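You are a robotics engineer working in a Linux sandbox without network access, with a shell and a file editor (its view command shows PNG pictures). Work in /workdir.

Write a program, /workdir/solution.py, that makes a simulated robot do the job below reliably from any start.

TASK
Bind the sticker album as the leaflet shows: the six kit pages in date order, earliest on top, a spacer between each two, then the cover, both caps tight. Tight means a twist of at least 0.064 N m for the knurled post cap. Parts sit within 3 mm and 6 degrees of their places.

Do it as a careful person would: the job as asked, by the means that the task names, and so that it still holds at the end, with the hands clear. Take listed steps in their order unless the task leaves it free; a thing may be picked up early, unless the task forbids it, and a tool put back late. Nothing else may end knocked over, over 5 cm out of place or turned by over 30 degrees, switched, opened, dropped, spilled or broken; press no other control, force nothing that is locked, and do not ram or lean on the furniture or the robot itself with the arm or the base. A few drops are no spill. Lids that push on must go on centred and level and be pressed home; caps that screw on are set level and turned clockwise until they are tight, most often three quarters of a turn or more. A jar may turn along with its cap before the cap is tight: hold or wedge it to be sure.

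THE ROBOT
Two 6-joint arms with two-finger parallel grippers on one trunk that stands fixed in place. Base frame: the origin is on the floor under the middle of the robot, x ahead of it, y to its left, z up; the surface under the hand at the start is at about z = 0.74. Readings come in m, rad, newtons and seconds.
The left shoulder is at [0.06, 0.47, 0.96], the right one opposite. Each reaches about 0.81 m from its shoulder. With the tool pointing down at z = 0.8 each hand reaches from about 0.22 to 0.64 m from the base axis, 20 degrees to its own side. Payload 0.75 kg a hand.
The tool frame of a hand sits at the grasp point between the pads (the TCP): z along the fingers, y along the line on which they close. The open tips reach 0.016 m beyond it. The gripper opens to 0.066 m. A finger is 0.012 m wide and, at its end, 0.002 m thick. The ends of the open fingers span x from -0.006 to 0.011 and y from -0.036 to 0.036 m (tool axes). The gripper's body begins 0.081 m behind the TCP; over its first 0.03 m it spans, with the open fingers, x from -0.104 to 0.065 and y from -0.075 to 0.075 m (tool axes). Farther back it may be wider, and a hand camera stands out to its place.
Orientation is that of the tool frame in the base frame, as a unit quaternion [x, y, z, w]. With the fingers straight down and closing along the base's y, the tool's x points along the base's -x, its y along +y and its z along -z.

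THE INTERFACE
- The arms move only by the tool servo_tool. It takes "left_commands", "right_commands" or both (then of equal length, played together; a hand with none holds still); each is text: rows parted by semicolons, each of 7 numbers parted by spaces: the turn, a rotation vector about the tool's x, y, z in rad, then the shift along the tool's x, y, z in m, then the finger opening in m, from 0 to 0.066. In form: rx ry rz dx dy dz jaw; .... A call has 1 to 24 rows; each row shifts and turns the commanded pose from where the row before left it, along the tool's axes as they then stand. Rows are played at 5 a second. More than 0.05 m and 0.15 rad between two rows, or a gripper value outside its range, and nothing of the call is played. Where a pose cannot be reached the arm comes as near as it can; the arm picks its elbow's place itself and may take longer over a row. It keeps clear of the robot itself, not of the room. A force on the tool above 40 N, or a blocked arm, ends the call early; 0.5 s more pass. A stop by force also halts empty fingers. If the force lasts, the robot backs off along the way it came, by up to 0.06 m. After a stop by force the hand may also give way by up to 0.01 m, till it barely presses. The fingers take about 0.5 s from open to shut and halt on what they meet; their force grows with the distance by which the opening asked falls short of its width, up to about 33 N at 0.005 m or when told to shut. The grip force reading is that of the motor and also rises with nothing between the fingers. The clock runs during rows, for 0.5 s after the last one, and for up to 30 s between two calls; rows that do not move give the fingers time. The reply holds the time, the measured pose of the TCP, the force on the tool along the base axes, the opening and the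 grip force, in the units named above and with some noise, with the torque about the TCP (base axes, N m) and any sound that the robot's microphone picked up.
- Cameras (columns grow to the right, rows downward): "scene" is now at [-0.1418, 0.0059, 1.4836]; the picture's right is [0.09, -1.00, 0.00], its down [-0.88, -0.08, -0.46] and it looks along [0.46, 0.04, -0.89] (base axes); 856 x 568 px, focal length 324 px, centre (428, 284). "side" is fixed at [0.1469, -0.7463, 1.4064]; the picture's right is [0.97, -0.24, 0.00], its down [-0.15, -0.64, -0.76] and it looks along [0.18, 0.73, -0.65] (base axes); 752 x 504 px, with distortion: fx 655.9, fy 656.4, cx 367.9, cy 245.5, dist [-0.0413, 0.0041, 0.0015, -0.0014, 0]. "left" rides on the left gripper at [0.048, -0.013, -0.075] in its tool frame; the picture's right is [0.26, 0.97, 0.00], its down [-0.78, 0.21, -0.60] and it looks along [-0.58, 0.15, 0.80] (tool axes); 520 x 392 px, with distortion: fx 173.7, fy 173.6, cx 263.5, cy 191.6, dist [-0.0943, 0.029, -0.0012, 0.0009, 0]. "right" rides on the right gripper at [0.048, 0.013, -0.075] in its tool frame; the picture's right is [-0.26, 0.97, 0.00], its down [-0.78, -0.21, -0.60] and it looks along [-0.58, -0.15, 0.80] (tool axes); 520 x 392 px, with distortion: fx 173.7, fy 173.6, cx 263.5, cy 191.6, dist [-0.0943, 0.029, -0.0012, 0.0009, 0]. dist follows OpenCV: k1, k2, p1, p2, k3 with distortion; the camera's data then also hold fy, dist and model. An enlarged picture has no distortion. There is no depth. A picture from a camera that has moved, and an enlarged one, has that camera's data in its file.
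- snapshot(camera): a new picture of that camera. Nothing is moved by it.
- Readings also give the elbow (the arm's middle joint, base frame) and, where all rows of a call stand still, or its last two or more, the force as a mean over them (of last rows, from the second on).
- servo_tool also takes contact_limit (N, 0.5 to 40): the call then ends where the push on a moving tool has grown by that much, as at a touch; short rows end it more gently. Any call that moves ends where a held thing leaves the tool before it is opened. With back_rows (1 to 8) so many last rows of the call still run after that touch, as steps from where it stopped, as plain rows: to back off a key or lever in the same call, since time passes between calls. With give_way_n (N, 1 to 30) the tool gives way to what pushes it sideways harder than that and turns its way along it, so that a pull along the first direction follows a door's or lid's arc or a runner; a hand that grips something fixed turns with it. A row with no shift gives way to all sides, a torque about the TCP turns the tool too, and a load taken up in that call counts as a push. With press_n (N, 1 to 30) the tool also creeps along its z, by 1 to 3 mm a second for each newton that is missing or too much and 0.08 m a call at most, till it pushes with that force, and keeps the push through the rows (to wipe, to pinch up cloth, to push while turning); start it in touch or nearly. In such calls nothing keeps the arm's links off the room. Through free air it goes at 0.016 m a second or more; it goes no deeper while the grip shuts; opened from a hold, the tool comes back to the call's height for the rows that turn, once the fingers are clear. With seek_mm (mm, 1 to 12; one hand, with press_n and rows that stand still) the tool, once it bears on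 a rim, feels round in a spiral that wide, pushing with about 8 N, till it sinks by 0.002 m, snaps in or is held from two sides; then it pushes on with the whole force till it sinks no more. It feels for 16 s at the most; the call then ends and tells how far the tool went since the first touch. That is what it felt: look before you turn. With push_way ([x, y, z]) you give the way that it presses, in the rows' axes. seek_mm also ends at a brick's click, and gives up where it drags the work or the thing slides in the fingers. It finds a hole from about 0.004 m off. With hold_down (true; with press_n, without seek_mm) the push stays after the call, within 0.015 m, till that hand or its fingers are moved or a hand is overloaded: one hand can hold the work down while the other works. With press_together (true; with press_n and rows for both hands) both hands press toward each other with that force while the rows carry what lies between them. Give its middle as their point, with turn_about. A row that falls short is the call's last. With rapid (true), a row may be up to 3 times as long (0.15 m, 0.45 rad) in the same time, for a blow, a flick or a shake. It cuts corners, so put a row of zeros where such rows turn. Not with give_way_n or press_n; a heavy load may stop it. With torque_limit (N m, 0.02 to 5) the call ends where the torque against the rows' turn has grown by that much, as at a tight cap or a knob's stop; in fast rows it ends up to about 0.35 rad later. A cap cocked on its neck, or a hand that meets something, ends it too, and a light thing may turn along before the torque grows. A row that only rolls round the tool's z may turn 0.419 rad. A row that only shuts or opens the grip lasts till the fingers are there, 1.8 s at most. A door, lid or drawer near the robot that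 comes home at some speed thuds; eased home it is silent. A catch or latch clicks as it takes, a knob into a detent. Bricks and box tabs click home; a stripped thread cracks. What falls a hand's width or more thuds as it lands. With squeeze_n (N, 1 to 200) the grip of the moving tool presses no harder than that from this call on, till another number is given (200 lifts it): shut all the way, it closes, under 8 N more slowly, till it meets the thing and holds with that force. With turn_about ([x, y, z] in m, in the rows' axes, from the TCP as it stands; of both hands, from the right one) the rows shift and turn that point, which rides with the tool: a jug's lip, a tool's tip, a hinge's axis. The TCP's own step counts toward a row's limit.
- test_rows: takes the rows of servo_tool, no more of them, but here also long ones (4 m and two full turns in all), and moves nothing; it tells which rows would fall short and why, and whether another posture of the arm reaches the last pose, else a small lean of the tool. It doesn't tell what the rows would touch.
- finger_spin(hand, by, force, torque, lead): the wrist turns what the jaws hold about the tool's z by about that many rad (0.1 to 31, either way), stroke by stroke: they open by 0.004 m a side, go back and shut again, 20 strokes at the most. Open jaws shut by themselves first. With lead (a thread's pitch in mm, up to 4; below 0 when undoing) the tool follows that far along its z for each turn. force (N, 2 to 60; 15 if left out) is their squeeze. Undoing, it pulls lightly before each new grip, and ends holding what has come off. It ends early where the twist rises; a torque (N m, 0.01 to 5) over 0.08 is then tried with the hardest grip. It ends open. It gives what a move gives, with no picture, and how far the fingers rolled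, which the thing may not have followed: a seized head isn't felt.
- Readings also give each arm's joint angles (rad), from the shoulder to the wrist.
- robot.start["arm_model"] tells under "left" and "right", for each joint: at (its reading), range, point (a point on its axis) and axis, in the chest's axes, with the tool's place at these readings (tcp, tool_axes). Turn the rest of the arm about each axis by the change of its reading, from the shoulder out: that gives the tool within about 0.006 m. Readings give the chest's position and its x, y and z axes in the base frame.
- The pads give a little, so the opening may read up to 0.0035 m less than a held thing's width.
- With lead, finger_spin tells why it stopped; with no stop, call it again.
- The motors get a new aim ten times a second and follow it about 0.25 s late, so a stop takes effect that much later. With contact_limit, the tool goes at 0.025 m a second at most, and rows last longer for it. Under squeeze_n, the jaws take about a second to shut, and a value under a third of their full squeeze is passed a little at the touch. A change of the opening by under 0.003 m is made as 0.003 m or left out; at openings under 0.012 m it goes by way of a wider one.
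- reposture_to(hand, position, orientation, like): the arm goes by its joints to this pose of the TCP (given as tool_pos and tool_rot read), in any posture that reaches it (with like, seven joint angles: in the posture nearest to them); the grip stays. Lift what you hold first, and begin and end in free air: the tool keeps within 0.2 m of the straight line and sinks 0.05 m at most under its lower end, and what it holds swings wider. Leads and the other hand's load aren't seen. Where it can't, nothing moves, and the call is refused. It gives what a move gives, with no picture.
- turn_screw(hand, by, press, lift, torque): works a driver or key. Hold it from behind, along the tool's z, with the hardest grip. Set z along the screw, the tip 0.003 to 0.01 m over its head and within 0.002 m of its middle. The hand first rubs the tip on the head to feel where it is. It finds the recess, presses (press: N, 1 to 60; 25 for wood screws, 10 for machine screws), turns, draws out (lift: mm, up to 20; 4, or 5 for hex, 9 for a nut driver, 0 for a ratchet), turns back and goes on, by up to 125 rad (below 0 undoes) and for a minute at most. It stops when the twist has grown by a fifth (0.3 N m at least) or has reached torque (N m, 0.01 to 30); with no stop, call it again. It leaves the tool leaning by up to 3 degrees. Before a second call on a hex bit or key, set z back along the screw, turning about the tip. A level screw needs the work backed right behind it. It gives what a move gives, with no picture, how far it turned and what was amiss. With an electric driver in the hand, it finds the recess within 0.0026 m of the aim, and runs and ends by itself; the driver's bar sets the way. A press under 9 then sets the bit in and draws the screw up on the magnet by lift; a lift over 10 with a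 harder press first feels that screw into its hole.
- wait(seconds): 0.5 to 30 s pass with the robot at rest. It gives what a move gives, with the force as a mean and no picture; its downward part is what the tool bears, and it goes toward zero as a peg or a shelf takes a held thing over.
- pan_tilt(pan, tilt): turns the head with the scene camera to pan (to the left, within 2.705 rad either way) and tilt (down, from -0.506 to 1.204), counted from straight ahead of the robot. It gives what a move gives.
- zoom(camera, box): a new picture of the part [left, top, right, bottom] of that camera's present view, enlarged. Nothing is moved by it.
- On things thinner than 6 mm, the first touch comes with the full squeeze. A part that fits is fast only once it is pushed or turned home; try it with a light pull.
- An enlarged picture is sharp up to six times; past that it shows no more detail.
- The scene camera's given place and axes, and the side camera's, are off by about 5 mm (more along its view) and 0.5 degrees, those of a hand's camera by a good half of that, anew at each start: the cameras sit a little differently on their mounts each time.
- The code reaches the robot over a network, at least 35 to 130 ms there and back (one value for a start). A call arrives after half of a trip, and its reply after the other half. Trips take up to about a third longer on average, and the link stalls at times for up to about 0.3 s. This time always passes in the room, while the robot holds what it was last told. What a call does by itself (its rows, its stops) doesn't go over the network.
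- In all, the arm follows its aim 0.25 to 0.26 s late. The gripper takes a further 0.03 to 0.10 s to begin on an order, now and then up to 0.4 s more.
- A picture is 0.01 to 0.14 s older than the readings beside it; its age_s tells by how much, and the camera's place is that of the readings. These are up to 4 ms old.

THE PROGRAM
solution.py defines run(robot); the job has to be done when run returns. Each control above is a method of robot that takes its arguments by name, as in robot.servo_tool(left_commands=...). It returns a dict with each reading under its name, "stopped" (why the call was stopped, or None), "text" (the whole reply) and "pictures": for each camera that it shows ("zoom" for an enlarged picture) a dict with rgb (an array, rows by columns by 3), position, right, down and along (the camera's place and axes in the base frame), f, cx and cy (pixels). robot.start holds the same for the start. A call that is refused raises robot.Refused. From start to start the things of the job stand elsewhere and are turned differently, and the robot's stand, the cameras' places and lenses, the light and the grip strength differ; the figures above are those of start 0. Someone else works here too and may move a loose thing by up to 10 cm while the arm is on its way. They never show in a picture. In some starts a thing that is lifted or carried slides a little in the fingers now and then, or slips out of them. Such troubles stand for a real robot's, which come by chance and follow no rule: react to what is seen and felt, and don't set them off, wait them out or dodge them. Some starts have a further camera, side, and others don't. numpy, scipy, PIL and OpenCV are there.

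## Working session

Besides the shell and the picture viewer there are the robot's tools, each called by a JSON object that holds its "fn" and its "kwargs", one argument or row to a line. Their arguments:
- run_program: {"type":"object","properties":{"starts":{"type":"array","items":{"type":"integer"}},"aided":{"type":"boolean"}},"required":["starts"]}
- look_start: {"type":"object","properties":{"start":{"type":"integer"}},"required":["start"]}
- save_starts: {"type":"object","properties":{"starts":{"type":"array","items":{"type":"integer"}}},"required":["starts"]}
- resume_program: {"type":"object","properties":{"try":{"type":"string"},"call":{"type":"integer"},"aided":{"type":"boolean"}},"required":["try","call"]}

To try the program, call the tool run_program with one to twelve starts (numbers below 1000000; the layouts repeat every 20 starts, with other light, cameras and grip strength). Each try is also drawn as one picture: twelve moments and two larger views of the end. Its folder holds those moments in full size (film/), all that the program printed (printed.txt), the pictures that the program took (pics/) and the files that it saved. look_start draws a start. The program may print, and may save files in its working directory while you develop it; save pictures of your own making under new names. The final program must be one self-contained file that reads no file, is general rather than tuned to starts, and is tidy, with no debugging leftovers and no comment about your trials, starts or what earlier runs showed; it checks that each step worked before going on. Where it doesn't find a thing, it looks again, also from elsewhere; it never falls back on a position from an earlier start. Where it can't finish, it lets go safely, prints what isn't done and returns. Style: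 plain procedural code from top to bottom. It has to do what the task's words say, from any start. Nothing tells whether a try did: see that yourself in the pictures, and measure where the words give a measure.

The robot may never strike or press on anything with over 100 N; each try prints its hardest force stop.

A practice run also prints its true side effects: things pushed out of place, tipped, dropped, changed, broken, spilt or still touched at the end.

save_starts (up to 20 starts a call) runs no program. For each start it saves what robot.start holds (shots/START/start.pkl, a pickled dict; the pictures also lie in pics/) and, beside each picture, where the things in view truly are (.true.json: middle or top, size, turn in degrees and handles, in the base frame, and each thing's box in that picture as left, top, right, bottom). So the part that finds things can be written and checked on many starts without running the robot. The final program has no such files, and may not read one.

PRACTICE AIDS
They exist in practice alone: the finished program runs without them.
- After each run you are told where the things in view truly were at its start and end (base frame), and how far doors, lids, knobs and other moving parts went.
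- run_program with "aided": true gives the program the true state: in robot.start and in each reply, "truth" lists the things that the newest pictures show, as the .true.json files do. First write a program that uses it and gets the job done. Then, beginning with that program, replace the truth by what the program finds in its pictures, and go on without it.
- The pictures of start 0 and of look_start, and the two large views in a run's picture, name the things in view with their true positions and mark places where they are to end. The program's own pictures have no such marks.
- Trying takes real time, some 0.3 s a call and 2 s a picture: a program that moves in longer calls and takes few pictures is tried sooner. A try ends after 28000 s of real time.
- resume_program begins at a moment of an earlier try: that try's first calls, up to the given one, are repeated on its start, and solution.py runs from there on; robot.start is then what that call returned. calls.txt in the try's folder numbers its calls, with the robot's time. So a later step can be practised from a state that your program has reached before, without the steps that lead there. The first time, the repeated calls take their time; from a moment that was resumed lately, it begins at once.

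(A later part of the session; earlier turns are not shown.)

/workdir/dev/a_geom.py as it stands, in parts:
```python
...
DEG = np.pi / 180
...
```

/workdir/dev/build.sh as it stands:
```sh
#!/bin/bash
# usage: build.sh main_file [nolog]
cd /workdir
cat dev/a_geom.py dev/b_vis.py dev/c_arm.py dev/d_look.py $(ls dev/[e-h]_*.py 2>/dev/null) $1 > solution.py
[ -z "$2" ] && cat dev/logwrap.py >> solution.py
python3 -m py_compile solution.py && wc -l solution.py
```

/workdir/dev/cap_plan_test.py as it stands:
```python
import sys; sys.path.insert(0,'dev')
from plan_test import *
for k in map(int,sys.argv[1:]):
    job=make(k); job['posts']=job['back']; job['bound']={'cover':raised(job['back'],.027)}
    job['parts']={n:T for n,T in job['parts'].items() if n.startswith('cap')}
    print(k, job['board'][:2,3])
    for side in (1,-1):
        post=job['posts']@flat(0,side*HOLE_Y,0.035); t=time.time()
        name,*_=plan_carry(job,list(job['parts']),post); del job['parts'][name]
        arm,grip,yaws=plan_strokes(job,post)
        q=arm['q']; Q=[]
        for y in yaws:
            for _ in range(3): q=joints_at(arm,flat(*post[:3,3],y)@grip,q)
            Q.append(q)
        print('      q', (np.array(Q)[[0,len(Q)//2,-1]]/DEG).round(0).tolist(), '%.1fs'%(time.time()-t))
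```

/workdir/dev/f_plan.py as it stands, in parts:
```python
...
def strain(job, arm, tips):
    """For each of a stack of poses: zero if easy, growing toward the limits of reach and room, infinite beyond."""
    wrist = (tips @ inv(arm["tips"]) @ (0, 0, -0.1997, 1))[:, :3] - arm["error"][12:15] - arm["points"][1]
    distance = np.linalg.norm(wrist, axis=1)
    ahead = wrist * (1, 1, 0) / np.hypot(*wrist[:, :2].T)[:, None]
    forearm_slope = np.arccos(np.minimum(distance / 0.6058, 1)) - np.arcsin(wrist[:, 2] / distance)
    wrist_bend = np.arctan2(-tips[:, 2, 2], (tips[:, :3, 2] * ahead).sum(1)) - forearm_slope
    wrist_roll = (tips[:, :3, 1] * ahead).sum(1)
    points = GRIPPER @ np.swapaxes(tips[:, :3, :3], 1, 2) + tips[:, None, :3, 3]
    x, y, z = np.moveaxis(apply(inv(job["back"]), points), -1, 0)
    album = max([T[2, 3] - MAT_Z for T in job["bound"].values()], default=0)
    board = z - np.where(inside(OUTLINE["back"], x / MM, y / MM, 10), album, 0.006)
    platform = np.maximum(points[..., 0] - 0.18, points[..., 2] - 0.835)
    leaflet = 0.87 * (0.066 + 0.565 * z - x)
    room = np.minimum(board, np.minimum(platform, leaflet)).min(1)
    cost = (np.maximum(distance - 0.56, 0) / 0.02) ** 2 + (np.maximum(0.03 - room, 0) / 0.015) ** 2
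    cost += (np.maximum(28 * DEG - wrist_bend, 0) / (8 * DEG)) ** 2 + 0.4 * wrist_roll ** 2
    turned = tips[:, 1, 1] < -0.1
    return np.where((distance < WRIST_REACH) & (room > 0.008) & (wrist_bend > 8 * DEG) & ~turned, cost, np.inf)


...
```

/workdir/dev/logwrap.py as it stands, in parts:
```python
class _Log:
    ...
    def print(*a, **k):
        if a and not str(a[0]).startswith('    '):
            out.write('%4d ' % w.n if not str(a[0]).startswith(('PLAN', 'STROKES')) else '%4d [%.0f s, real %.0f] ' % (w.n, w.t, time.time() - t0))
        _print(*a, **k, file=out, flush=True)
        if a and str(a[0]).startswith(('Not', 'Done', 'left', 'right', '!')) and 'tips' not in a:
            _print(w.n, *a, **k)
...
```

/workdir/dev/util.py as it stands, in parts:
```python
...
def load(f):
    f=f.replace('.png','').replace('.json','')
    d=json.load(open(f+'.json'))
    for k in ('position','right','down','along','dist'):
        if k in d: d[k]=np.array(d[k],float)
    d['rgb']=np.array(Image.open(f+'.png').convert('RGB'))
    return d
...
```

```bash
cd /workdir; python3 - <<'E'
s=open('dev/f_plan.py').read()
s=s.replace('''    wrist_roll = (tips[:, :3, 1] * ahead).sum(1)
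''','''    wrist_roll = abs(np.arctan2((tips[:, :3, 1] * ahead).sum(1), np.cross(ahead, tips[:, :3, 1])[:, 2]))
''')
s=s.replace("+ 0.4 * wrist_roll ** 2","+ 0.25 * wrist_roll ** 2")
s=s.replace('''    turned = tips[:, 1, 1] < -0.1
''','''    turned = (tips[:, 1, 1] < -0.1) | (wrist_roll > 150 * DEG)
''')
open('dev/f_plan.py','w').write(s)
E
dev/build.sh dev/exp10.py; python3 dev/cap_plan_test.py 1 0 10 3 8 18 | grep -v '   q'
python3 - <<'E'
import json
for k in range(20):
    t=json.load(open('/workdir/shots/%d/pics/000_scene.true.json'%k)); t=t if isinstance(t,list) else t.get('things',t)
    b=[x for x in t if 'board' in x['name']][0]['centre']
    print(k,b[:2],[(round(x['centre'][0]-b[0],3),round(x['centre'][1]-b[1],3)) for x in t if 'cap' in x['name']], sorted({x['name'] for x in t if not any(w in x['name'] for w in ('page','spacer','cap','cover','board'))}))
E
```

```text
1394 solution.py
1 [ 0.39 -0.07]
PLAN cap 0 right cost 0.4 x 1 pitch 12 direct yaws 90 45
STROKES right pitch 16 from 95 to -20 worst 0.5
PLAN cap 1 right cost 0.2 x 1 pitch 6 direct yaws 90 15
STROKES right pitch 4 from 95 to -55 worst 1.1
0 [ 0.39 -0.02]
PLAN cap 0 right cost 1.0 x 2 pitch 18 direct yaws 90 45
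STROKES right pitch 32 from 95 to -10 worst 0.4
PLAN cap 1 right cost 0.5 x 1 pitch 12 direct yaws 90 45
STROKES right pitch 20 from 95 to -15 worst 0.3
10 [ 0.44 -0.07]
PLAN cap 0 right cost 1.3 x 2 pitch 21 direct yaws 90 30
STROKES right pitch 36 from 90 to -15 worst 0.5
PLAN cap 1 right cost 0.7 x 1 pitch 15 direct yaws 15 30
STROKES right pitch 28 from 90 to -25 worst 0.5
3 [0.39 0.08]
PLAN cap 1 left cost 0.9 x 2 pitch 18 direct yaws -90 -45
STROKES left pitch 28 from 10 to -95 worst 0.4
PLAN cap 0 left cost 2.3 x 2 pitch 21 direct yaws -90 -45
STROKES left pitch 36 from 0 to -90 worst 0.3
8 [ 0.44 -0.02]
PLAN cap 0 right cost 2.5 x 2 pitch 27 direct yaws 15 45
STROKES right pitch 40 from 85 to -5 worst 1.0
PLAN cap 1 right cost 1.6 x 2 pitch 21 direct yaws 15 30
STROKES right pitch 36 from 85 to -10 worst 0.3
18 [0.49 0.08]
PLAN cap 1 left cost 4.3 x 3 pitch 39 direct yaws 0 -30
STROKES left pitch 44 from -5 to -70 worst 1.3
PLAN cap 0 left cost 6.2 x 4 pitch 42 direct yaws 15 -45
STROKES left pitch 48 from -10 to -70 worst 2.8
0 [0.39, -0.02] [(-0.105, -0.009), (-0.105, -0.079)] []
1 [0.39, -0.07] [(-0.105, -0.009), (-0.105, -0.079)] []
2 [0.44, 0.08] [(-0.105, -0.009), (-0.105, -0.065)] []
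3 [0.39, 0.08] [(-0.105, -0.009), (-0.105, -0.079)] []
4 [0.39, -0.02] [(-0.105, -0.009), (-0.105, -0.079)] []
5 [0.39, -0.02] [(-0.105, -0.009), (-0.106, -0.087)] []
6 [0.39, -0.07] [(-0.105, -0.009), (-0.105, -0.079)] []
7 [0.39, -0.02] [(-0.105, -0.009), (-0.106, -0.069)] []
8 [0.44, -0.02] [(-0.105, -0.009), (-0.105, -0.079)] []
9 [0.39, -0.07] [(-0.105, -0.009), (-0.115, -0.064)] []
10 [0.44, -0.07] [(-0.087, -0.015), (-0.105, -0.079)] []
11 [0.44, -0.07] [(-0.105, -0.009), (-0.101, -0.061)] []
12 [0.39, -0.02] [(-0.105, -0.009), (-0.086, -0.066)] []
13 [0.39, -0.02] [(-0.108, 0.008), (-0.105, -0.079)] []
14 [0.44, 0.03] [(-0.076, -0.018), (-0.091, -0.08)] []
15 [0.49, -0.07] [(-0.091, -0.024), (-0.105, -0.079)] []
16 [0.39, -0.07] [(-0.105, -0.009), (-0.105, -0.079)] []
17 [0.44, 0.03] [(-0.086, 0.007), (-0.105, -0.079)] []
18 [0.49, 0.08] [(-0.105, -0.009), (-0.105, -0.079)] []
19 [0.39, -0.07] [(-0.105, -0.009), (-0.105, -0.079)] []
```

{"fn": "run_program", "kwargs": {
  "starts": [6,0,8,18],
  "aided": true
}}

```text
start 6: the program ran to its end; ended at 1223 s after 590 calls; force stops 0; side effects: none; picture: runs/017_start6/film.png
truly, at the start (base frame, m): green winter kit page middle [0.441, 0.15, 0.759], turned -90.0 degrees; spacer strip middle [0.29, 0.23, 0.758], turned -90.0 degrees; purple moon kit page middle [0.441, -0.29, 0.759], turned -90.0 degrees; spacer strip middle [0.29, 0.14, 0.758], turned -90.0 degrees; orange pumpkin kit page middle [0.441, -0.026, 0.759], turned -90.0 degrees; spacer strip middle [0.29, 0.05, 0.758], turned -90.0 degrees; brown acorn kit page middle [0.441, 0.238, 0.759], turned -90.0 degrees; spacer strip middle [0.29, -0.28, 0.758], turned -90.0 degrees; blue school kit page middle [0.441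, -0.378, 0.759], turned -90.0 degrees; spacer strip middle [0.29, -0.37, 0.758], turned -90.0 degrees; red apple kit page middle [0.441, 0.062, 0.759], turned -90.0 degrees; album front cover middle [0.447, -0.202, 0.757], turned -90.0 degrees; knurled post cap middle [0.285, -0.079, 0.756], turned 90.0 degrees; knurled post cap middle [0.285, -0.149, 0.756], turned 90.0 degrees; album board middle [0.39, -0.07, 0.748], turned -90.0 degrees; album back cover middle [0.44, -0.114, 0.769], turned -90.0 degrees
truly, at the end (base frame, m): green winter kit page middle [0.441, 0.15, 0.759], turned -90.0 degrees; spacer strip middle [0.29, 0.23, 0.758], turned -90.0 degrees; purple moon kit page middle [0.441, -0.29, 0.759], turned -90.0 degrees; spacer strip middle [0.29, 0.14, 0.758], turned -90.0 degrees; orange pumpkin kit page middle [0.443, -0.025, 0.759], turned -91.0 degrees; spacer strip middle [0.29, 0.05, 0.758], turned -90.0 degrees; brown acorn kit page middle [0.441, 0.238, 0.759], turned -90.0 degrees; spacer strip middle [0.29, -0.28, 0.758], turned -90.0 degrees; blue school kit page middle [0.441, -0.378, 0.759], turned -90.0 degrees; spacer strip middle [0.29, -0.37, 0.758], turned -90.0 degrees; red apple kit page middle [0.441, 0.062, 0.759], turned -90.0 degrees; album front cover middle [0.447, -0.202, 0.757], turned -90.0 degrees; knurled post cap middle [0.543, -0.069, 0.791], turned 62.0 degrees; knurled post cap middle [0.285, -0.149, 0.756], turned 90.0 degrees; album back cover middle [0.467, -0.098, 0.772], turned -82.0 degrees; album board middle [0.39, -0.07, 0.748], turned -90.0 degrees
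167 right arm stopped: stopped in row 17 (right hand): the held thing left the tool; the commanded pose is now the measured one

start 0: the program ran to its end; ended at 1075 s after 456 calls; force stops 0; side effects: none; picture: runs/017_start0/film.png
truly, at the start (base frame, m): green winter kit page middle [0.441, 0.2, 0.759], turned -90.0 degrees; spacer strip middle [0.29, 0.28, 0.758], turned -90.0 degrees; purple moon kit page middle [0.441, -0.24, 0.759], turned -90.0 degrees; spacer strip middle [0.29, 0.19, 0.758], turned -90.0 degrees; orange pumpkin kit page middle [0.441, 0.024, 0.759], turned -90.0 degrees; spacer strip middle [0.29, 0.1, 0.758], turned -90.0 degrees; brown acorn kit page middle [0.441, 0.288, 0.759], turned -90.0 degrees; spacer strip middle [0.29, -0.23, 0.758], turned -90.0 degrees; blue school kit page middle [0.441, -0.328, 0.759], turned -90.0 degrees; spacer strip middle [0.29, -0.32, 0.758], turned -90.0 degrees; red apple kit page middle [0.441, 0.112, 0.759], turned -90.0 degrees; album front cover middle [0.447, -0.152, 0.757], turned -90.0 degrees; knurled post cap middle [0.285, -0.029, 0.756], turned 90.0 degrees; knurled post cap middle [0.285, -0.099, 0.756], turned 90.0 degrees; album back cover middle [0.44, -0.064, 0.769], turned -90.0 degrees; album board middle [0.39, -0.02, 0.748], turned -90.0 degrees
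truly, at the end (base frame, m): green winter kit page middle [0.441, 0.2, 0.759], turned -90.0 degrees; spacer strip middle [0.29, 0.28, 0.758], turned -90.0 degrees; purple moon kit page middle [0.441, -0.24, 0.759], turned -90.0 degrees; spacer strip middle [0.29, 0.19, 0.758], turned -90.0 degrees; orange pumpkin kit page middle [0.442, 0.024, 0.759], turned -90.0 degrees; spacer strip middle [0.29, 0.1, 0.758], turned -90.0 degrees; brown acorn kit page middle [0.441, 0.288, 0.759], turned -90.0 degrees; spacer strip middle [0.29, -0.23, 0.758], turned -90.0 degrees; blue school kit page middle [0.441, -0.328, 0.759], turned -90.0 degrees; spacer strip middle [0.29, -0.32, 0.758], turned -90.0 degrees; red apple kit page middle [0.441, 0.112, 0.759], turned -90.0 degrees; album front cover middle [0.446, -0.155, 0.757], turned -91.0 degrees; knurled post cap middle [0.487, -0.094, 0.791], turned 14.0 degrees; knurled post cap middle [0.285, -0.099, 0.756], turned 90.0 degrees; album leaflet middle [0.672, -0.023, 0.873], turned -90.0 degrees; album back cover middle [0.412, -0.061, 0.772], turned -127.0 degrees
220 right arm stopped: stopped in row 15 (right hand): the held thing left the tool; the commanded pose is now the measured one

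start 8: the program ran to its end; ended at 97 s after 76 calls; force stops 0; side effects: album back is still touched; album nut is still touched; picture: runs/017_start8/film.png
truly, at the start (base frame, m): green winter kit page middle [0.491, 0.2, 0.759], turned -90.0 degrees; spacer strip middle [0.34, 0.28, 0.758], turned -90.0 degrees; purple moon kit page middle [0.491, -0.24, 0.759], turned -90.0 degrees; spacer strip middle [0.34, 0.19, 0.758], turned -90.0 degrees; orange pumpkin kit page middle [0.491, 0.024, 0.759], turned -90.0 degrees; spacer strip middle [0.34, 0.1, 0.758], turned -90.0 degrees; brown acorn kit page middle [0.491, 0.288, 0.759], turned -90.0 degrees; spacer strip middle [0.34, -0.23, 0.758], turned -90.0 degrees; blue school kit page middle [0.491, -0.328, 0.759], turned -90.0 degrees; spacer strip middle [0.34, -0.32, 0.758], turned -90.0 degrees; red apple kit page middle [0.491, 0.112, 0.759], turned -90.0 degrees; album front cover middle [0.497, -0.152, 0.757], turned -90.0 degrees; knurled post cap middle [0.335, -0.029, 0.756], turned 90.0 degrees; knurled post cap middle [0.335, -0.099, 0.756], turned 90.0 degrees; album board middle [0.44, -0.02, 0.748], turned -90.0 degrees; album back cover middle [0.49, -0.064, 0.769], turned -90.0 degrees
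truly, at the end (base frame, m): green winter kit page middle [0.491, 0.201, 0.759], turned -90.0 degrees; spacer strip middle [0.34, 0.28, 0.758], turned -90.0 degrees; purple moon kit page middle [0.492, -0.239, 0.759], turned -90.0 degrees; spacer strip middle [0.34, 0.19, 0.758], turned -90.0 degrees; orange pumpkin kit page middle [0.492, 0.025, 0.759], turned -90.0 degrees; spacer strip middle [0.341, 0.1, 0.758], turned -90.0 degrees; brown acorn kit page middle [0.491, 0.289, 0.759], turned -90.0 degrees; spacer strip middle [0.341, -0.23, 0.758], turned -90.0 degrees; blue school kit page middle [0.492, -0.327, 0.759], turned -90.0 degrees; spacer strip middle [0.341, -0.32, 0.758], turned -90.0 degrees; red apple kit page middle [0.492, 0.113, 0.759], turned -90.0 degrees; album front cover middle [0.484, -0.144, 0.759], turned -93.0 degrees; knurled post cap middle [0.552, -0.059, 0.763], turned 131.0 degrees; knurled post cap middle [0.336, -0.099, 0.756], turned 90.0 degrees; album back cover middle [0.497, -0.091, 0.777], turned -66.0 degrees; album board middle [0.441, -0.019, 0.748], turned -90.0 degrees
Traceback (most recent call last):
  File "solution.py", line 1388, in run
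    _run(w)
    ~~~~^^^
  File "solution.py", line 1351, in run
    cap_test(job, 0.020)
    ~~~~~~~~^^^^^^^^^^^^
  File "solution.py", line 1312, in cap_test
    sure_look(job, arm)
    ~~~~~~~~~^^^^^^^^^^
  File "solution.py", line 1006, in sure_look
    raise Unfinished("the %s hand's camera does not find the board" % arm["name"])
<run_path>.Unfinished: the right hand's camera does not find the board

start 18: the program ran to its end; ended at 138 s after 102 calls; force stops 0; side effects: none; picture: runs/017_start18/film.png
truly, at the start (base frame, m): green winter kit page middle [0.541, 0.3, 0.759], turned -90.0 degrees; spacer strip middle [0.39, 0.38, 0.758], turned -90.0 degrees; purple moon kit page middle [0.541, -0.14, 0.759], turned -90.0 degrees; spacer strip middle [0.39, 0.29, 0.758], turned -90.0 degrees; orange pumpkin kit page middle [0.541, 0.124, 0.759], turned -90.0 degrees; spacer strip middle [0.39, 0.2, 0.758], turned -90.0 degrees; brown acorn kit page middle [0.541, 0.388, 0.759], turned -90.0 degrees; spacer strip middle [0.39, -0.13, 0.758], turned -90.0 degrees; blue school kit page middle [0.541, -0.228, 0.759], turned -90.0 degrees; spacer strip middle [0.39, -0.22, 0.758], turned -90.0 degrees; red apple kit page middle [0.541, 0.212, 0.759], turned -90.0 degrees; album front cover middle [0.547, -0.052, 0.757], turned -90.0 degrees; knurled post cap middle [0.385, 0.071, 0.756], turned 90.0 degrees; knurled post cap middle [0.385, 0.001, 0.756], turned 90.0 degrees; album board middle [0.49, 0.08, 0.748], turned -90.0 degrees; album back cover middle [0.54, 0.036, 0.769], turned -90.0 degrees
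truly, at the end (base frame, m): green winter kit page middle [0.541, 0.3, 0.759], turned -90.0 degrees; spacer strip middle [0.39, 0.38, 0.758], turned -90.0 degrees; purple moon kit page middle [0.541, -0.14, 0.759], turned -90.0 degrees; spacer strip middle [0.39, 0.29, 0.758], turned -90.0 degrees; orange pumpkin kit page middle [0.541, 0.125, 0.759], turned -91.0 degrees; spacer strip middle [0.39, 0.2, 0.758], turned -90.0 degrees; brown acorn kit page middle [0.541, 0.388, 0.759], turned -90.0 degrees; spacer strip middle [0.39, -0.13, 0.758], turned -90.0 degrees; blue school kit page middle [0.541, -0.228, 0.759], turned -90.0 degrees; spacer strip middle [0.39, -0.22, 0.758], turned -90.0 degrees; red apple kit page middle [0.541, 0.212, 0.759], turned -90.0 degrees; album front cover middle [0.547, -0.052, 0.757], turned -90.0 degrees; knurled post cap middle [0.385, 0.071, 0.756], turned 90.0 degrees; knurled post cap middle [0.623, 0.056, 0.793], turned 49.0 degrees; album back cover middle [0.542, 0.06, 0.772], turned -106.0 degrees; album board middle [0.49, 0.08, 0.748], turned -90.0 degrees
Traceback (most recent call last):
  File "solution.py", line 1388, in run
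    _run(w)
    ~~~~^^^
  File "solution.py", line 1351, in run
    cap_test(job, 0.020)
    ~~~~~~~~^^^^^^^^^^^^
  File "solution.py", line 1331, in cap_test
    seen = find_cap(job, arm, cap)
  File "solution.py", line 1253, in find_cap
    _, camera = sure_look(job, arm)
                ~~~~~~~~~^^^^^^^^^^
  File "solution.py", line 1006, in sure_look
    raise Unfinished("the %s hand's camera does not find the board" % arm["name"])
<run_path>.Unfinished: the left hand's camera does not find the board
```

```bash
cd /workdir; for s in 6 0; do echo == $s; grep -v 'look ' runs/017_start$s/debug.txt | sed -n '5,85p' | cut -c1-190; tail -1 runs/017_start$s/debug.txt; done
```

```text
== 6
  12     cover [ 129.1 -131.9    8. ] [-0.  -0.   0.2];  12     spacer 0 [ -99.9 -209.9    8. ] [ -0.   0. 180.];  12     spacer 1 [-99.8 210.    8. ] [ -0.   -0.  179.9];  12     spacer 2 [
  12 [11 s, real 32] PLAN cap 1 right cost 0.5 x 1 pitch 12 direct yaws 90 45
  18   lying cap 1 1.00 [-0.7  1.1 -0.1  0.2  0.1  0. ]
  18   over [ 0.3 -0.2 12.6  0.1 -0.1  0.1]
  19   sunk [ 0.1 -0.9  0.6  0.  -0.1 -0.1] extra 0.0 [1.2 0.6 1.6]
  20   width 15.5
  23   grip 0.95 [ 0.   0.5  0.2  0.3 -0.3  0. ]
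  23 take True
  26   grip 0.86 [-0.  -0.1 -0.  -0.1 -0.  -0. ]
  29   grip 0.86 [ 0.   0.  -0.1  0.1  0.  -0. ]
  30   lined False [ 1.1 -0.3 -0.7 -0.1  0.2  0. ]
  31   lined False [-0.8 -0.2 -1.1 -0.4  0.2 -0.1]
  32   lined False [-0.8  0.7 -1.8 -0.1  0.1 -0.2]
  33   lined False [-0.6 -0.4  0.   0.1  0.2  0.1]
  35   grip 0.92 [ 0.   0.  -0.1  0.   0.1 -0. ]
  35   lined True [-1.5 -0.4 -0.2  0.1  0.3 -0. ]
  36   lined False [-0.9  0.7 -0.3 -0.2  0.2 -0.1]
  37   lined False [-0.1 -0.1 -0.2  0.  -0.   0.1]
  39   grip 0.86 [ 0.  -0.   0.  -0.  -0.1  0. ]
  39   lined True [-1.1 -0.  -0.1 -0.1  0.   0.1]
  40   lined False [-0.5 -0.2 -1.2  0.   0.2 -0.1]
  42   grip 0.89 [-0.  0. -0.  0.  0. -0.]
  42   lined True [-1.1 -0.3 -1.1  0.   0.3 -0. ]
  45   grip 0.86 [ 0.  0. -0.  0. -0.  0.]
  45 TAP cap 1 0 0.0045 [-0.2  0.2 38.9 -0.1 -0.2 -0. ] [-1.2  0.3 38.9 -0.  -0.1 -0. ] [-2.4 -2.3  5. ]
  48   grip 0.89 [ 0.   0.  -0.  -0.1  0.3 -0. ]
  48 TAP cap 1 0 0.0065 [ 0.   0.3 35.5 -0.  -0.2 -0.1] [-0.1  0.2 34.7 -0.1  0.2 -0.1] [ 2.9 -1.1  1.2]
  48 thread True
  50 [61 s, real 105] STROKES right pitch 16 from 95 to -15 worst 0.3
  56   swung open [-0.4 -0.6 -0.8 -0.   0.2  0.3] [-1. -0.  3.  3. -1. -7.] [-4.3 -5.3  0.9] [ 0.09 -0.04  0.04] 29.5
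  58   cap 0.95 [-0.3  -0.12 35.22  0.26  0.16  0.  ]
  59   swung open [-0.9 -2.  -0.8 -0.1 -0.1 -0.3] [ -1.  -8.  19.  -1. -11.   2.] [-5.8 -3.7  0.8] [-0.01 -0.09 -0.02] 29.5
  61   cap 0.97 [-0.49  0.03 34.91 -0.06 -0.24  0.  ]
  62   swung open [-0.6 -0.8 -0.7  0.1  0.1 -0.3] [-1. -3.  8.  2. -4.  5.] [-5.7 -5.4  0.2] [ 0.07 -0.04  0.01] 29.5
  64   cap 0.89 [-0.25 -0.19 35.14  0.23  0.23  0.  ]
  65   swung open [ 0.3 -0.2 -0.2  0.  -0.  -0.1] [-0.  0.  0. -0. -1.  0.] [-6.6 -4.1  0. ] [ 0.02 -0.09 -0.02] 29.5
  67   cap 1.00 [-0.67 -0.12 35.09 -0.04 -0.31  0.  ]
  67 stroke 0 squeeze 10 turns 0.00
  68   shut [0.9 0.4 0.2 0.2 0.1 0.1] [-3.9 -3.   0.4] [ 0.09 -0.14 -0.02] 15.5
  69   swung shut [ 0.9  0.8  2.1  0.1 -0.1  0.1] [-0. -3. -9.  2.  9. -5.] [-6.2 -5.7  4.5] [ 0.08 -0.04  0.01] 15.5
  70   truth [('knurled', [0.519, -0.094, 0.793], -62.0, 1), ('album b', [0.441, -0.113, 0.771], -90.0, 1)]
  72   swung open [-1.3 -0.6 -0.1 -0.1  0.1  0. ] [ 1. -4.  8. -1. -2.  1.] [-6.  -4.5  0.5] [ 0.02 -0.09  0.  ] 29.5
  74   cap 0.95 [ 0.15  0.17 34.85 -0.04 -0.22  0.  ]
  75   truth [('knurled', [0.519, -0.095, 0.791], -62.0, 0), ('album b', [0.44, -0.114, 0.769], -90.0, 0)]
  75 stroke 1 squeeze 10 turns 0.31
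  76   shut [ 0.5 -1.   0.1  0.2  0.1  0.1] [-2.8 -1.6  2.6] [-0.01  0.05  0.03] 15.2
  77   swung shut [ 0.5  0.6  1.6  0.  -0.1 -0. ] [ 0. -3. -7.  1.  9. -2.] [-5.5 -4.3  3. ] [ 0.07 -0.04  0.03] 15.2
  78   truth [('knurled', [0.52, -0.094, 0.793], -170.0, 1), ('album b', [0.442, -0.113, 0.77], -90.0, 1)]
  80   swung open [ 0.3 -0.1  0.2  0.   0.1 -0. ] [-1.  2. -5.  2.  4.  0.] [-2.1 -1.6  0.4] [-0.02 -0.02 -0.01] 30.2
  82   cap 0.97 [ 0.52 -0.37 37.23 -0.08 -1.03 -0.  ]
  83   truth [('knurled', [0.519, -0.095, 0.793], -170.0, 1), ('album b', [0.441, -0.114, 0.77], -90.0, 1)]
  83 stroke 2 squeeze 10 turns 0.61
  84   shut [ 0.4 -0.3 -2.1 -0.   0.3  0.4] [-0.1 -0.5  0.8] [-0.05  0.06  0.04] 15.5
  85   swung shut [ 0.2 -0.6 -0.1 -0.2 -0.3 -0.1] [ 1. -4.  2. -7.  3.  4.] [-4.7 -5.9  2.1] [ 0.07 -0.04  0.03] 15.5
  86   truth [('knurled', [0.52, -0.095, 0.793], 87.0, 1), ('album b', [0.441, -0.114, 0.77], -90.0, 1)]
  88   swung open [-0.3 -0.2  1.2 -0.  -0.1 -0.1] [ 1. -5.  6. -1. -3.  2.] [-6.6 -3.4  0.7] [ 0.05 -0.06 -0.07] 30.5
  90   cap 0.97 [ 1.14 -0.57 37.03  0.02 -1.06  0.  ]
  91   truth [('knurled', [0.52, -0.095, 0.793], 87.0, 1), ('album b', [0.441, -0.114, 0.77], -90.0, 1)]
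  91 stroke 3 squeeze 10 turns 0.92
  92   shut [ 0.2 -0.6  1.5  0.1 -0.1  0.1] [-1.7 -0.1  0.5] [-0.12  0.09  0.08] 15.5
  93   swung shut [ 1.6  0.4  1.8  0.1 -0.4  0.2] [-0. -5. -2. -4.  0. -3.] [-4.8 -4.7  1.9] [ 0.1  -0.07  0.04] 15.5
  95   swung open [-1.2 -0.2  0.2 -0.1  0.2  0.2] [ 1. -0. -1.  0.  7. -2.] [-2.5 -1.6  1. ] [-0.05  0.05  0.02] 30.5
  95 stroke 4 squeeze 10 turns 1.22
  96   shut [-0.1 -0.2  1.2  0.1  0.3  0.4] [0.  0.1 0.5] [-0.1   0.08  0.06] 15.2
  97   swung shut [ 0.6  0.   1.2  0.3 -0.5  0.1] [ -0. -11.  12.  -3. -10.   1.] [-4.8 -4.9  2.2] [ 0.16 -0.04  0.05] 15.2
  98   truth [('knurled', [0.52, -0.095, 0.793], -131.0, 1), ('album b', [0.441, -0.114, 0.771], -90.0, 1)]
 100   swung open [-0.2  0.2  0.2  0.1  0.   0.1] [-0. -1.  2.  3. -1. -3.] [-6.  -4.1  1.6] [ 0.   -0.05 -0.02] 30.2
 102   cap 0.97 [-0.05 -0.32 36.42 -0.01 -1.03  0.  ]
 103   truth [('knurled', [0.519, -0.095, 0.793], -131.0, 1), ('album b', [0.44, -0.114, 0.77], -90.0, 1)]
 103 stroke 5 squeeze 10 turns 1.53
 104   shut [ 0.7 -0.1 -0.1  0.2  0.1  0.3] [ 0.9 -0.5  1.7] [-0.08  0.13  0.04] 15.5
 105   swung shut [-0.  -0.4 -0.2 -0.1 -0.3  0.1] [ 1. -6.  7. -5. -3.  2.] [-4.6 -5.2  2.3] [ 0.08 -0.06  0.02] 15.5
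 107   swung open [ 0.1 -1.2 -0.2  0.   0.  -0.1] [-2. -3.  6.  1. -3. -2.] [-6.4 -4.4  0.6] [-0.02 -0.07 -0.01] 29.5
 107 stroke 6 squeeze 10 turns 1.83
 108   shut [ 0.5 -0.3 -0.4  0.2 -0.   0.3] [ 0.2 -0.2  0.3] [-0.04 -0.01 -0.03] 15.2
 109   swung shut [ 0.5  0.4  0.1  0.1 -0.3 -0. ] [ 1. -4.  1. -3. -1.  2.] [-4.7 -5.   2.3] [0.11 0.03 0.04] 15.2
 111   swung open [-0.4 -0.1 -1.3  0.2  0.  -0.2] [-1. -2.  8.  4. -8.  0.] [-6.2 -3.5  1.7] [-0.02 -0.08 -0.01] 30.2
 113   cap 0.97 [ 0.41  0.16 36.02 -0.17 -0.99  0.  ]
 113 stroke 7 squeeze 10 turns 2.14
 114   shut [ 0.1 -0.5 -1.2  0.1  0.2  0.1] [-5.6 -3.9  0.1] [ 0.   -0.17 -0.03] 15.5
 115   swung shut [-0.1  0.2 -0.1 -0.3 -0.4  0.2] [ 3. -3.  1. -9.  2.  3.] [-5.1 -5.3  1.3] [ 0.07 -0.05  0.08] 15.0
END sim 1223 real 1474== 0
  12     cover [ 129.1 -132.     8. ] [-0. -0. -0.];  12     spacer 0 [-99.9 299.9   8. ] [ 0. -0.  0.];  12     spacer 1 [-99.9 210.    8. ] [ 0. -0.  0.];  12     spacer 2 [-99.9 120.    8
  12 [11 s, real 30] PLAN cap 0 right cost 0.9 x 2 pitch 18 direct yaws 90 45
  18   lying cap 0 1.00 [ 0.2  0.2 -0.1  0.1  0.1  0. ]
  18   over [-0.9  0.6 11.9  0.   0.  -0.1]
  19   sunk [-2.4 -1.4 -2.8 -0.4  0.3  0.3] extra 0.0 [-1.3 -0.4  1.2]
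  20   width 15.2
  23   grip 0.97 [-0.  -0.5  0.1  0.1  0.1 -0. ]
  23 take True
  26   grip 0.86 [-0.  -0.1 -0.  -0.   0.   0. ]
  29   grip 0.92 [ 0.  0. -0. -0.  0.  0.]
  30   lined False [-0.3 -0.2 -0.  -0.1  0.1  0.1]
  32   grip 0.86 [-0.  -0.   0.1  0.  -0.1  0. ]
  32   lined True [-0.8  0.3 -0.3  0.   0.2  0.2]
  33   lined False [ 0.8 -1.1 -0.5  0.   0.1  0.1]
  34   lined False [-0.9 -0.4  1.  -0.1 -0.  -0.1]
  35   lined False [-0.1 -0.7 -2.8 -0.2  0.5 -0.2]
  36   lined False [-1.3 -0.7 -2.5 -0.6  0.5  0.1]
  37   lined False [ 0.3  0.1  2.2  0.1 -0.1  0.2]
  38   lined False [ 0.7 -0.1  1.1  0.2 -0.3  0. ]
  40   grip 0.97 [ 0.   0.  -0.1  0.1  0.1 -0. ]
  40   lined True [-0.   0.5  0.7  0.3 -0.   0.1]
  43   grip 0.89 [ 0.   0.   0.   0.  -0.1  0. ]
  43 TAP cap 0 0 0.0045 [ 0.3 -0.7 35.   0.   0.2  0. ] [ 0.1  0.2 34.9  0.1  0.1  0.1] [-6.2 -4.3  2.6]
  43 thread True
  45 [58 s, real 95] STROKES right pitch 32 from 95 to -10 worst 0.4
  51   swung open [ 0.5 -0.3  0.6  0.3  0.   0.1] [-2. -5.  8.  2. -8. -1.] [-4.4 -4.4  1.1] [ 0.1  -0.01  0.02] 29.3
  53   cap 0.84 [ 0.09  0.38 35.15  0.02  0.2  -0.  ]
  54   swung open [ 0.1 -0.6  0.3  0.2  0.2  0. ] [-3.  1. -1.  5.  4. -3.] [-6.1 -4.3  1.3] [-0.02 -0.07 -0.06] 29.3
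  56   cap 0.84 [-0.31  0.63 34.93 -0.03  0.02 -0.  ]
  57   swung open [-0.  -0.6 -0.1 -0.   0.3 -0. ] [-2.  0. -1.  5.  3. -5.] [-3.3 -5.3  1.2] [ 0.12 -0.02  0.03] 29.3
  59   cap 0.86 [ 0.07  0.18 35.23 -0.09  0.08 -0.  ]
  60   swung open [-0.1  0.4 -0.3  0.1  0.   0.3] [-0.  3. -4.  3.  3. -6.] [-6.2 -3.1  0.6] [ 0.   -0.08 -0.04] 29.3
  62   cap 0.86 [-0.12  0.34 34.66 -0.02  0.06 -0.  ]
  62 stroke 0 squeeze 10 turns 0.00
  63   shut [ 1.2  1.4  0.7  0.5 -0.   0.4] [ 1.9 -0.3  5.2] [-0.11  0.13  0.1 ] 15.6
  64   swung shut [ 1.1  0.2  0.7  0.  -0.1  0.2] [-1. -3. -2. -0.  1. -5.] [-4.  -5.9  2.9] [ 0.06 -0.03  0.05] 15.6
  65   truth [('knurled', [0.52, -0.044, 0.791], -60.0, 0), ('album b', [0.441, -0.063, 0.769], -90.0, 0)]
  67   swung open [ 0.8  0.1 -0.7  0.2  0.1 -0.2] [-1.  4. -4.  3.  1.  1.] [-5.2 -3.9  0.5] [-0.06 -0.07 -0.04] 30.4
  69   cap 0.86 [ 0.26  0.1  34.58  0.05  0.07 -0.  ]
  70   truth [('knurled', [0.519, -0.045, 0.791], -60.0, 0), ('album b', [0.44, -0.064, 0.769], -90.0, 0)]
  70 stroke 1 squeeze 10 turns 0.29
  71   shut [ 1.1  0.5 -0.2  0.3  0.1 -0. ] [-1.2 -1.1  2.5] [-0.02  0.04  0.08] 15.2
  72   swung shut [ 1.3 -0.4 -0.1  0.3 -0.3 -0. ] [-2. -6.  7. -3. -8.  4.] [-2.9 -5.4  0.8] [0.09 0.   0.03] 15.2
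  73   truth [('knurled', [0.519, -0.045, 0.791], -165.0, 0), ('album b', [0.44, -0.064, 0.769], -90.0, 0)]
  75   swung open [ 0.4 -0.1  0.5  0.2 -0.1 -0.2] [-1. -2.  4.  3. -4. -1.] [-6.4 -3.3  1.4] [ 0.01 -0.07 -0.05] 30.4
  77   cap 0.84 [-0.16 -0.23 34.38 -0.01  0.1  -0.  ]
  78   truth [('knurled', [0.519, -0.045, 0.791], -165.0, 0), ('album b', [0.44, -0.064, 0.769], -90.0, 0)]
  78 stroke 2 squeeze 10 turns 0.58
  79   shut [ 0.9  0.1  1.4 -0.1 -0.1  0.4] [-6.2 -4.3  1.1] [ 0.05 -0.01 -0.08] 15.2
  80   swung shut [ 0.7  0.   1.   0.3 -0.2  0.2] [-1. -9.  8. -0. -7. -2.] [-3.8 -4.9  2.3] [ 0.13 -0.04  0.05] 15.2
  81   truth [('knurled', [0.52, -0.045, 0.79], 91.0, 0), ('album b', [0.44, -0.064, 0.769], -90.0, 0)]
  83   swung open [ 0.5 -0.7 -0.2 -0.  -0.1 -0.1] [-1. -1.  3. -1. -3. -1.] [-5.9 -3.5  1. ] [ 0.01 -0.07 -0.04] 30.4
  85   cap 0.78 [ 0.04 -0.2  33.98 -0.05  0.25 -0.  ]
  86   truth [('knurled', [0.519, -0.045, 0.79], 91.0, 0), ('album b', [0.44, -0.064, 0.769], -90.0, 0)]
  86 stroke 3 squeeze 10 turns 0.88
  87   shut [ 0.4 -0.4 -0.1 -0.2  0.1  0.5] [-6.4 -3.9  0.7] [ 0.05 -0.1  -0.08] 15.6
  88   swung shut [ 1.8 -0.3  0.1  0.2 -0.4 -0.1] [-2. -3.  1. -5. -3.  4.] [-4.8 -5.8  2.1] [0.04 0.   0.06] 15.6
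  90   swung open [-0.9 -0.4 -0.3  0.1  0.  -0.1] [-0. -4. 10.  3. -5. -3.] [-4.8 -3.8  0.9] [ 0.03 -0.09 -0.06] 29.6
  90 stroke 4 squeeze 10 turns 1.17
  91   shut [-0.4 -0.3  0.7  0.  -0.1  0.5] [-4.3 -3.   2.4] [0.04 0.04 0.  ] 15.2
  92   swung shut [ 3.   1.1  2.6  0.5 -0.  -0.2] [ -4.   1. -18.   9.   8. -10.] [-3.5 -5.4  2.7] [ 0.06 -0.02  0.08] 15.2
  93   truth [('knurled', [0.521, -0.043, 0.793], -119.0, 0), ('album b', [0.44, -0.049, 0.772], -99.0, 0)]
  95   swung open [ 0.2  0.4  1.1 -0.4  0.   0.1] [  2.   3. -13. -10.  11.  10.] [-5.8 -4.2  0.4] [ 0.01 -0.04 -0.05] 30.0
  97   cap 0.35 [ 0.08  0.38 37.64 -2.24  1.06 -0.  ]
  98   truth [('knurled', [0.521, -0.044, 0.793], -119.0, 0), ('album b', [0.44, -0.05, 0.772], -99.0, 0)]
  98 stroke 5 squeeze 10 turns 1.46
  99   shut [ 1.1 -0.6 -0.  -0.1  0.1  0.7] [-6.4 -3.1  0. ] [ 0.04 -0.11 -0.07] 15.2
 100   swung shut [ 0.7  0.6 -0.1  0.1 -0.   0.3] [-1. -3. -2.  3. -1. -7.] [-3.5 -4.8  1.8] [ 0.13 -0.08  0.06] 15.2
 102   swung open [ 0.3  0.1 -0.5  0.  -0.3  0.1] [ 1. -1.  3. -1. -6. -4.] [-5.8 -3.4  0.8] [ 0.01 -0.09 -0.01] 30.4
 102 stroke 6 squeeze 10 turns 1.75
 103   shut [ 0.9  0.8  0.4  0.1 -0.2  0.6] [-1.2  0.5  2.7] [-0.05  0.08  0.08] 15.6
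 104   swung shut [ 1.3 -0.4  0.5  0.3 -0.1  0.1] [-3. -7.  5.  1. -6. -2.] [-3.3 -5.1  1.6] [ 0.09 -0.05  0.09] 15.6
 106   swung open [ 0.4 -0.1 -0.1 -0.   0.2  0.4] [ -1.   6. -13.  -0.  11.  -2.] [-5.4 -3.4  1.9] [-0.01 -0.1  -0.02] 29.6
 108   cap 0.86 [-0.56 -0.64 35.91  0.06  0.04 -0.  ]
 108 stroke 7 squeeze 10 turns 2.04
 109   shut [ 0.7  0.6 -2.3  0.1  0.2  0.4] [-4.2 -4.   2.5] [ 0.03  0.   -0.07] 15.2
 110   swung shut [-0.2  0.2 -2.5  0.1  0.1  0.1] [-0. -1.  3.  2. -4. -1.] [-4.1 -5.3  1.2] [0.1  0.03 0.03] 15.2
 112   swung open [-0.4 -0.7 -0.7  0.   0.3 -0.1] [-1.  0.  2.  3.  1. -0.] [-5.  -2.8  1.3] [ 0.   -0.02 -0.06] 30.0
 112 stroke 8 squeeze 10 turns 2.33
 113   shut [ 0.4 -0.6 -0.2 -0.   0.1  0.2] [-6.8 -4.4  0.5] [ 0.05 -0.09 -0.06] 15.2
 114   swung shut [ 0.6  0.1 -0.5  0.2 -0.   0.4] [ -2.  -7.   8.   2. -10.  -6.] [-3.8 -6.1  1. ] [ 0.08 -0.04  0.06] 15.2
END sim 1075 real 1352
```

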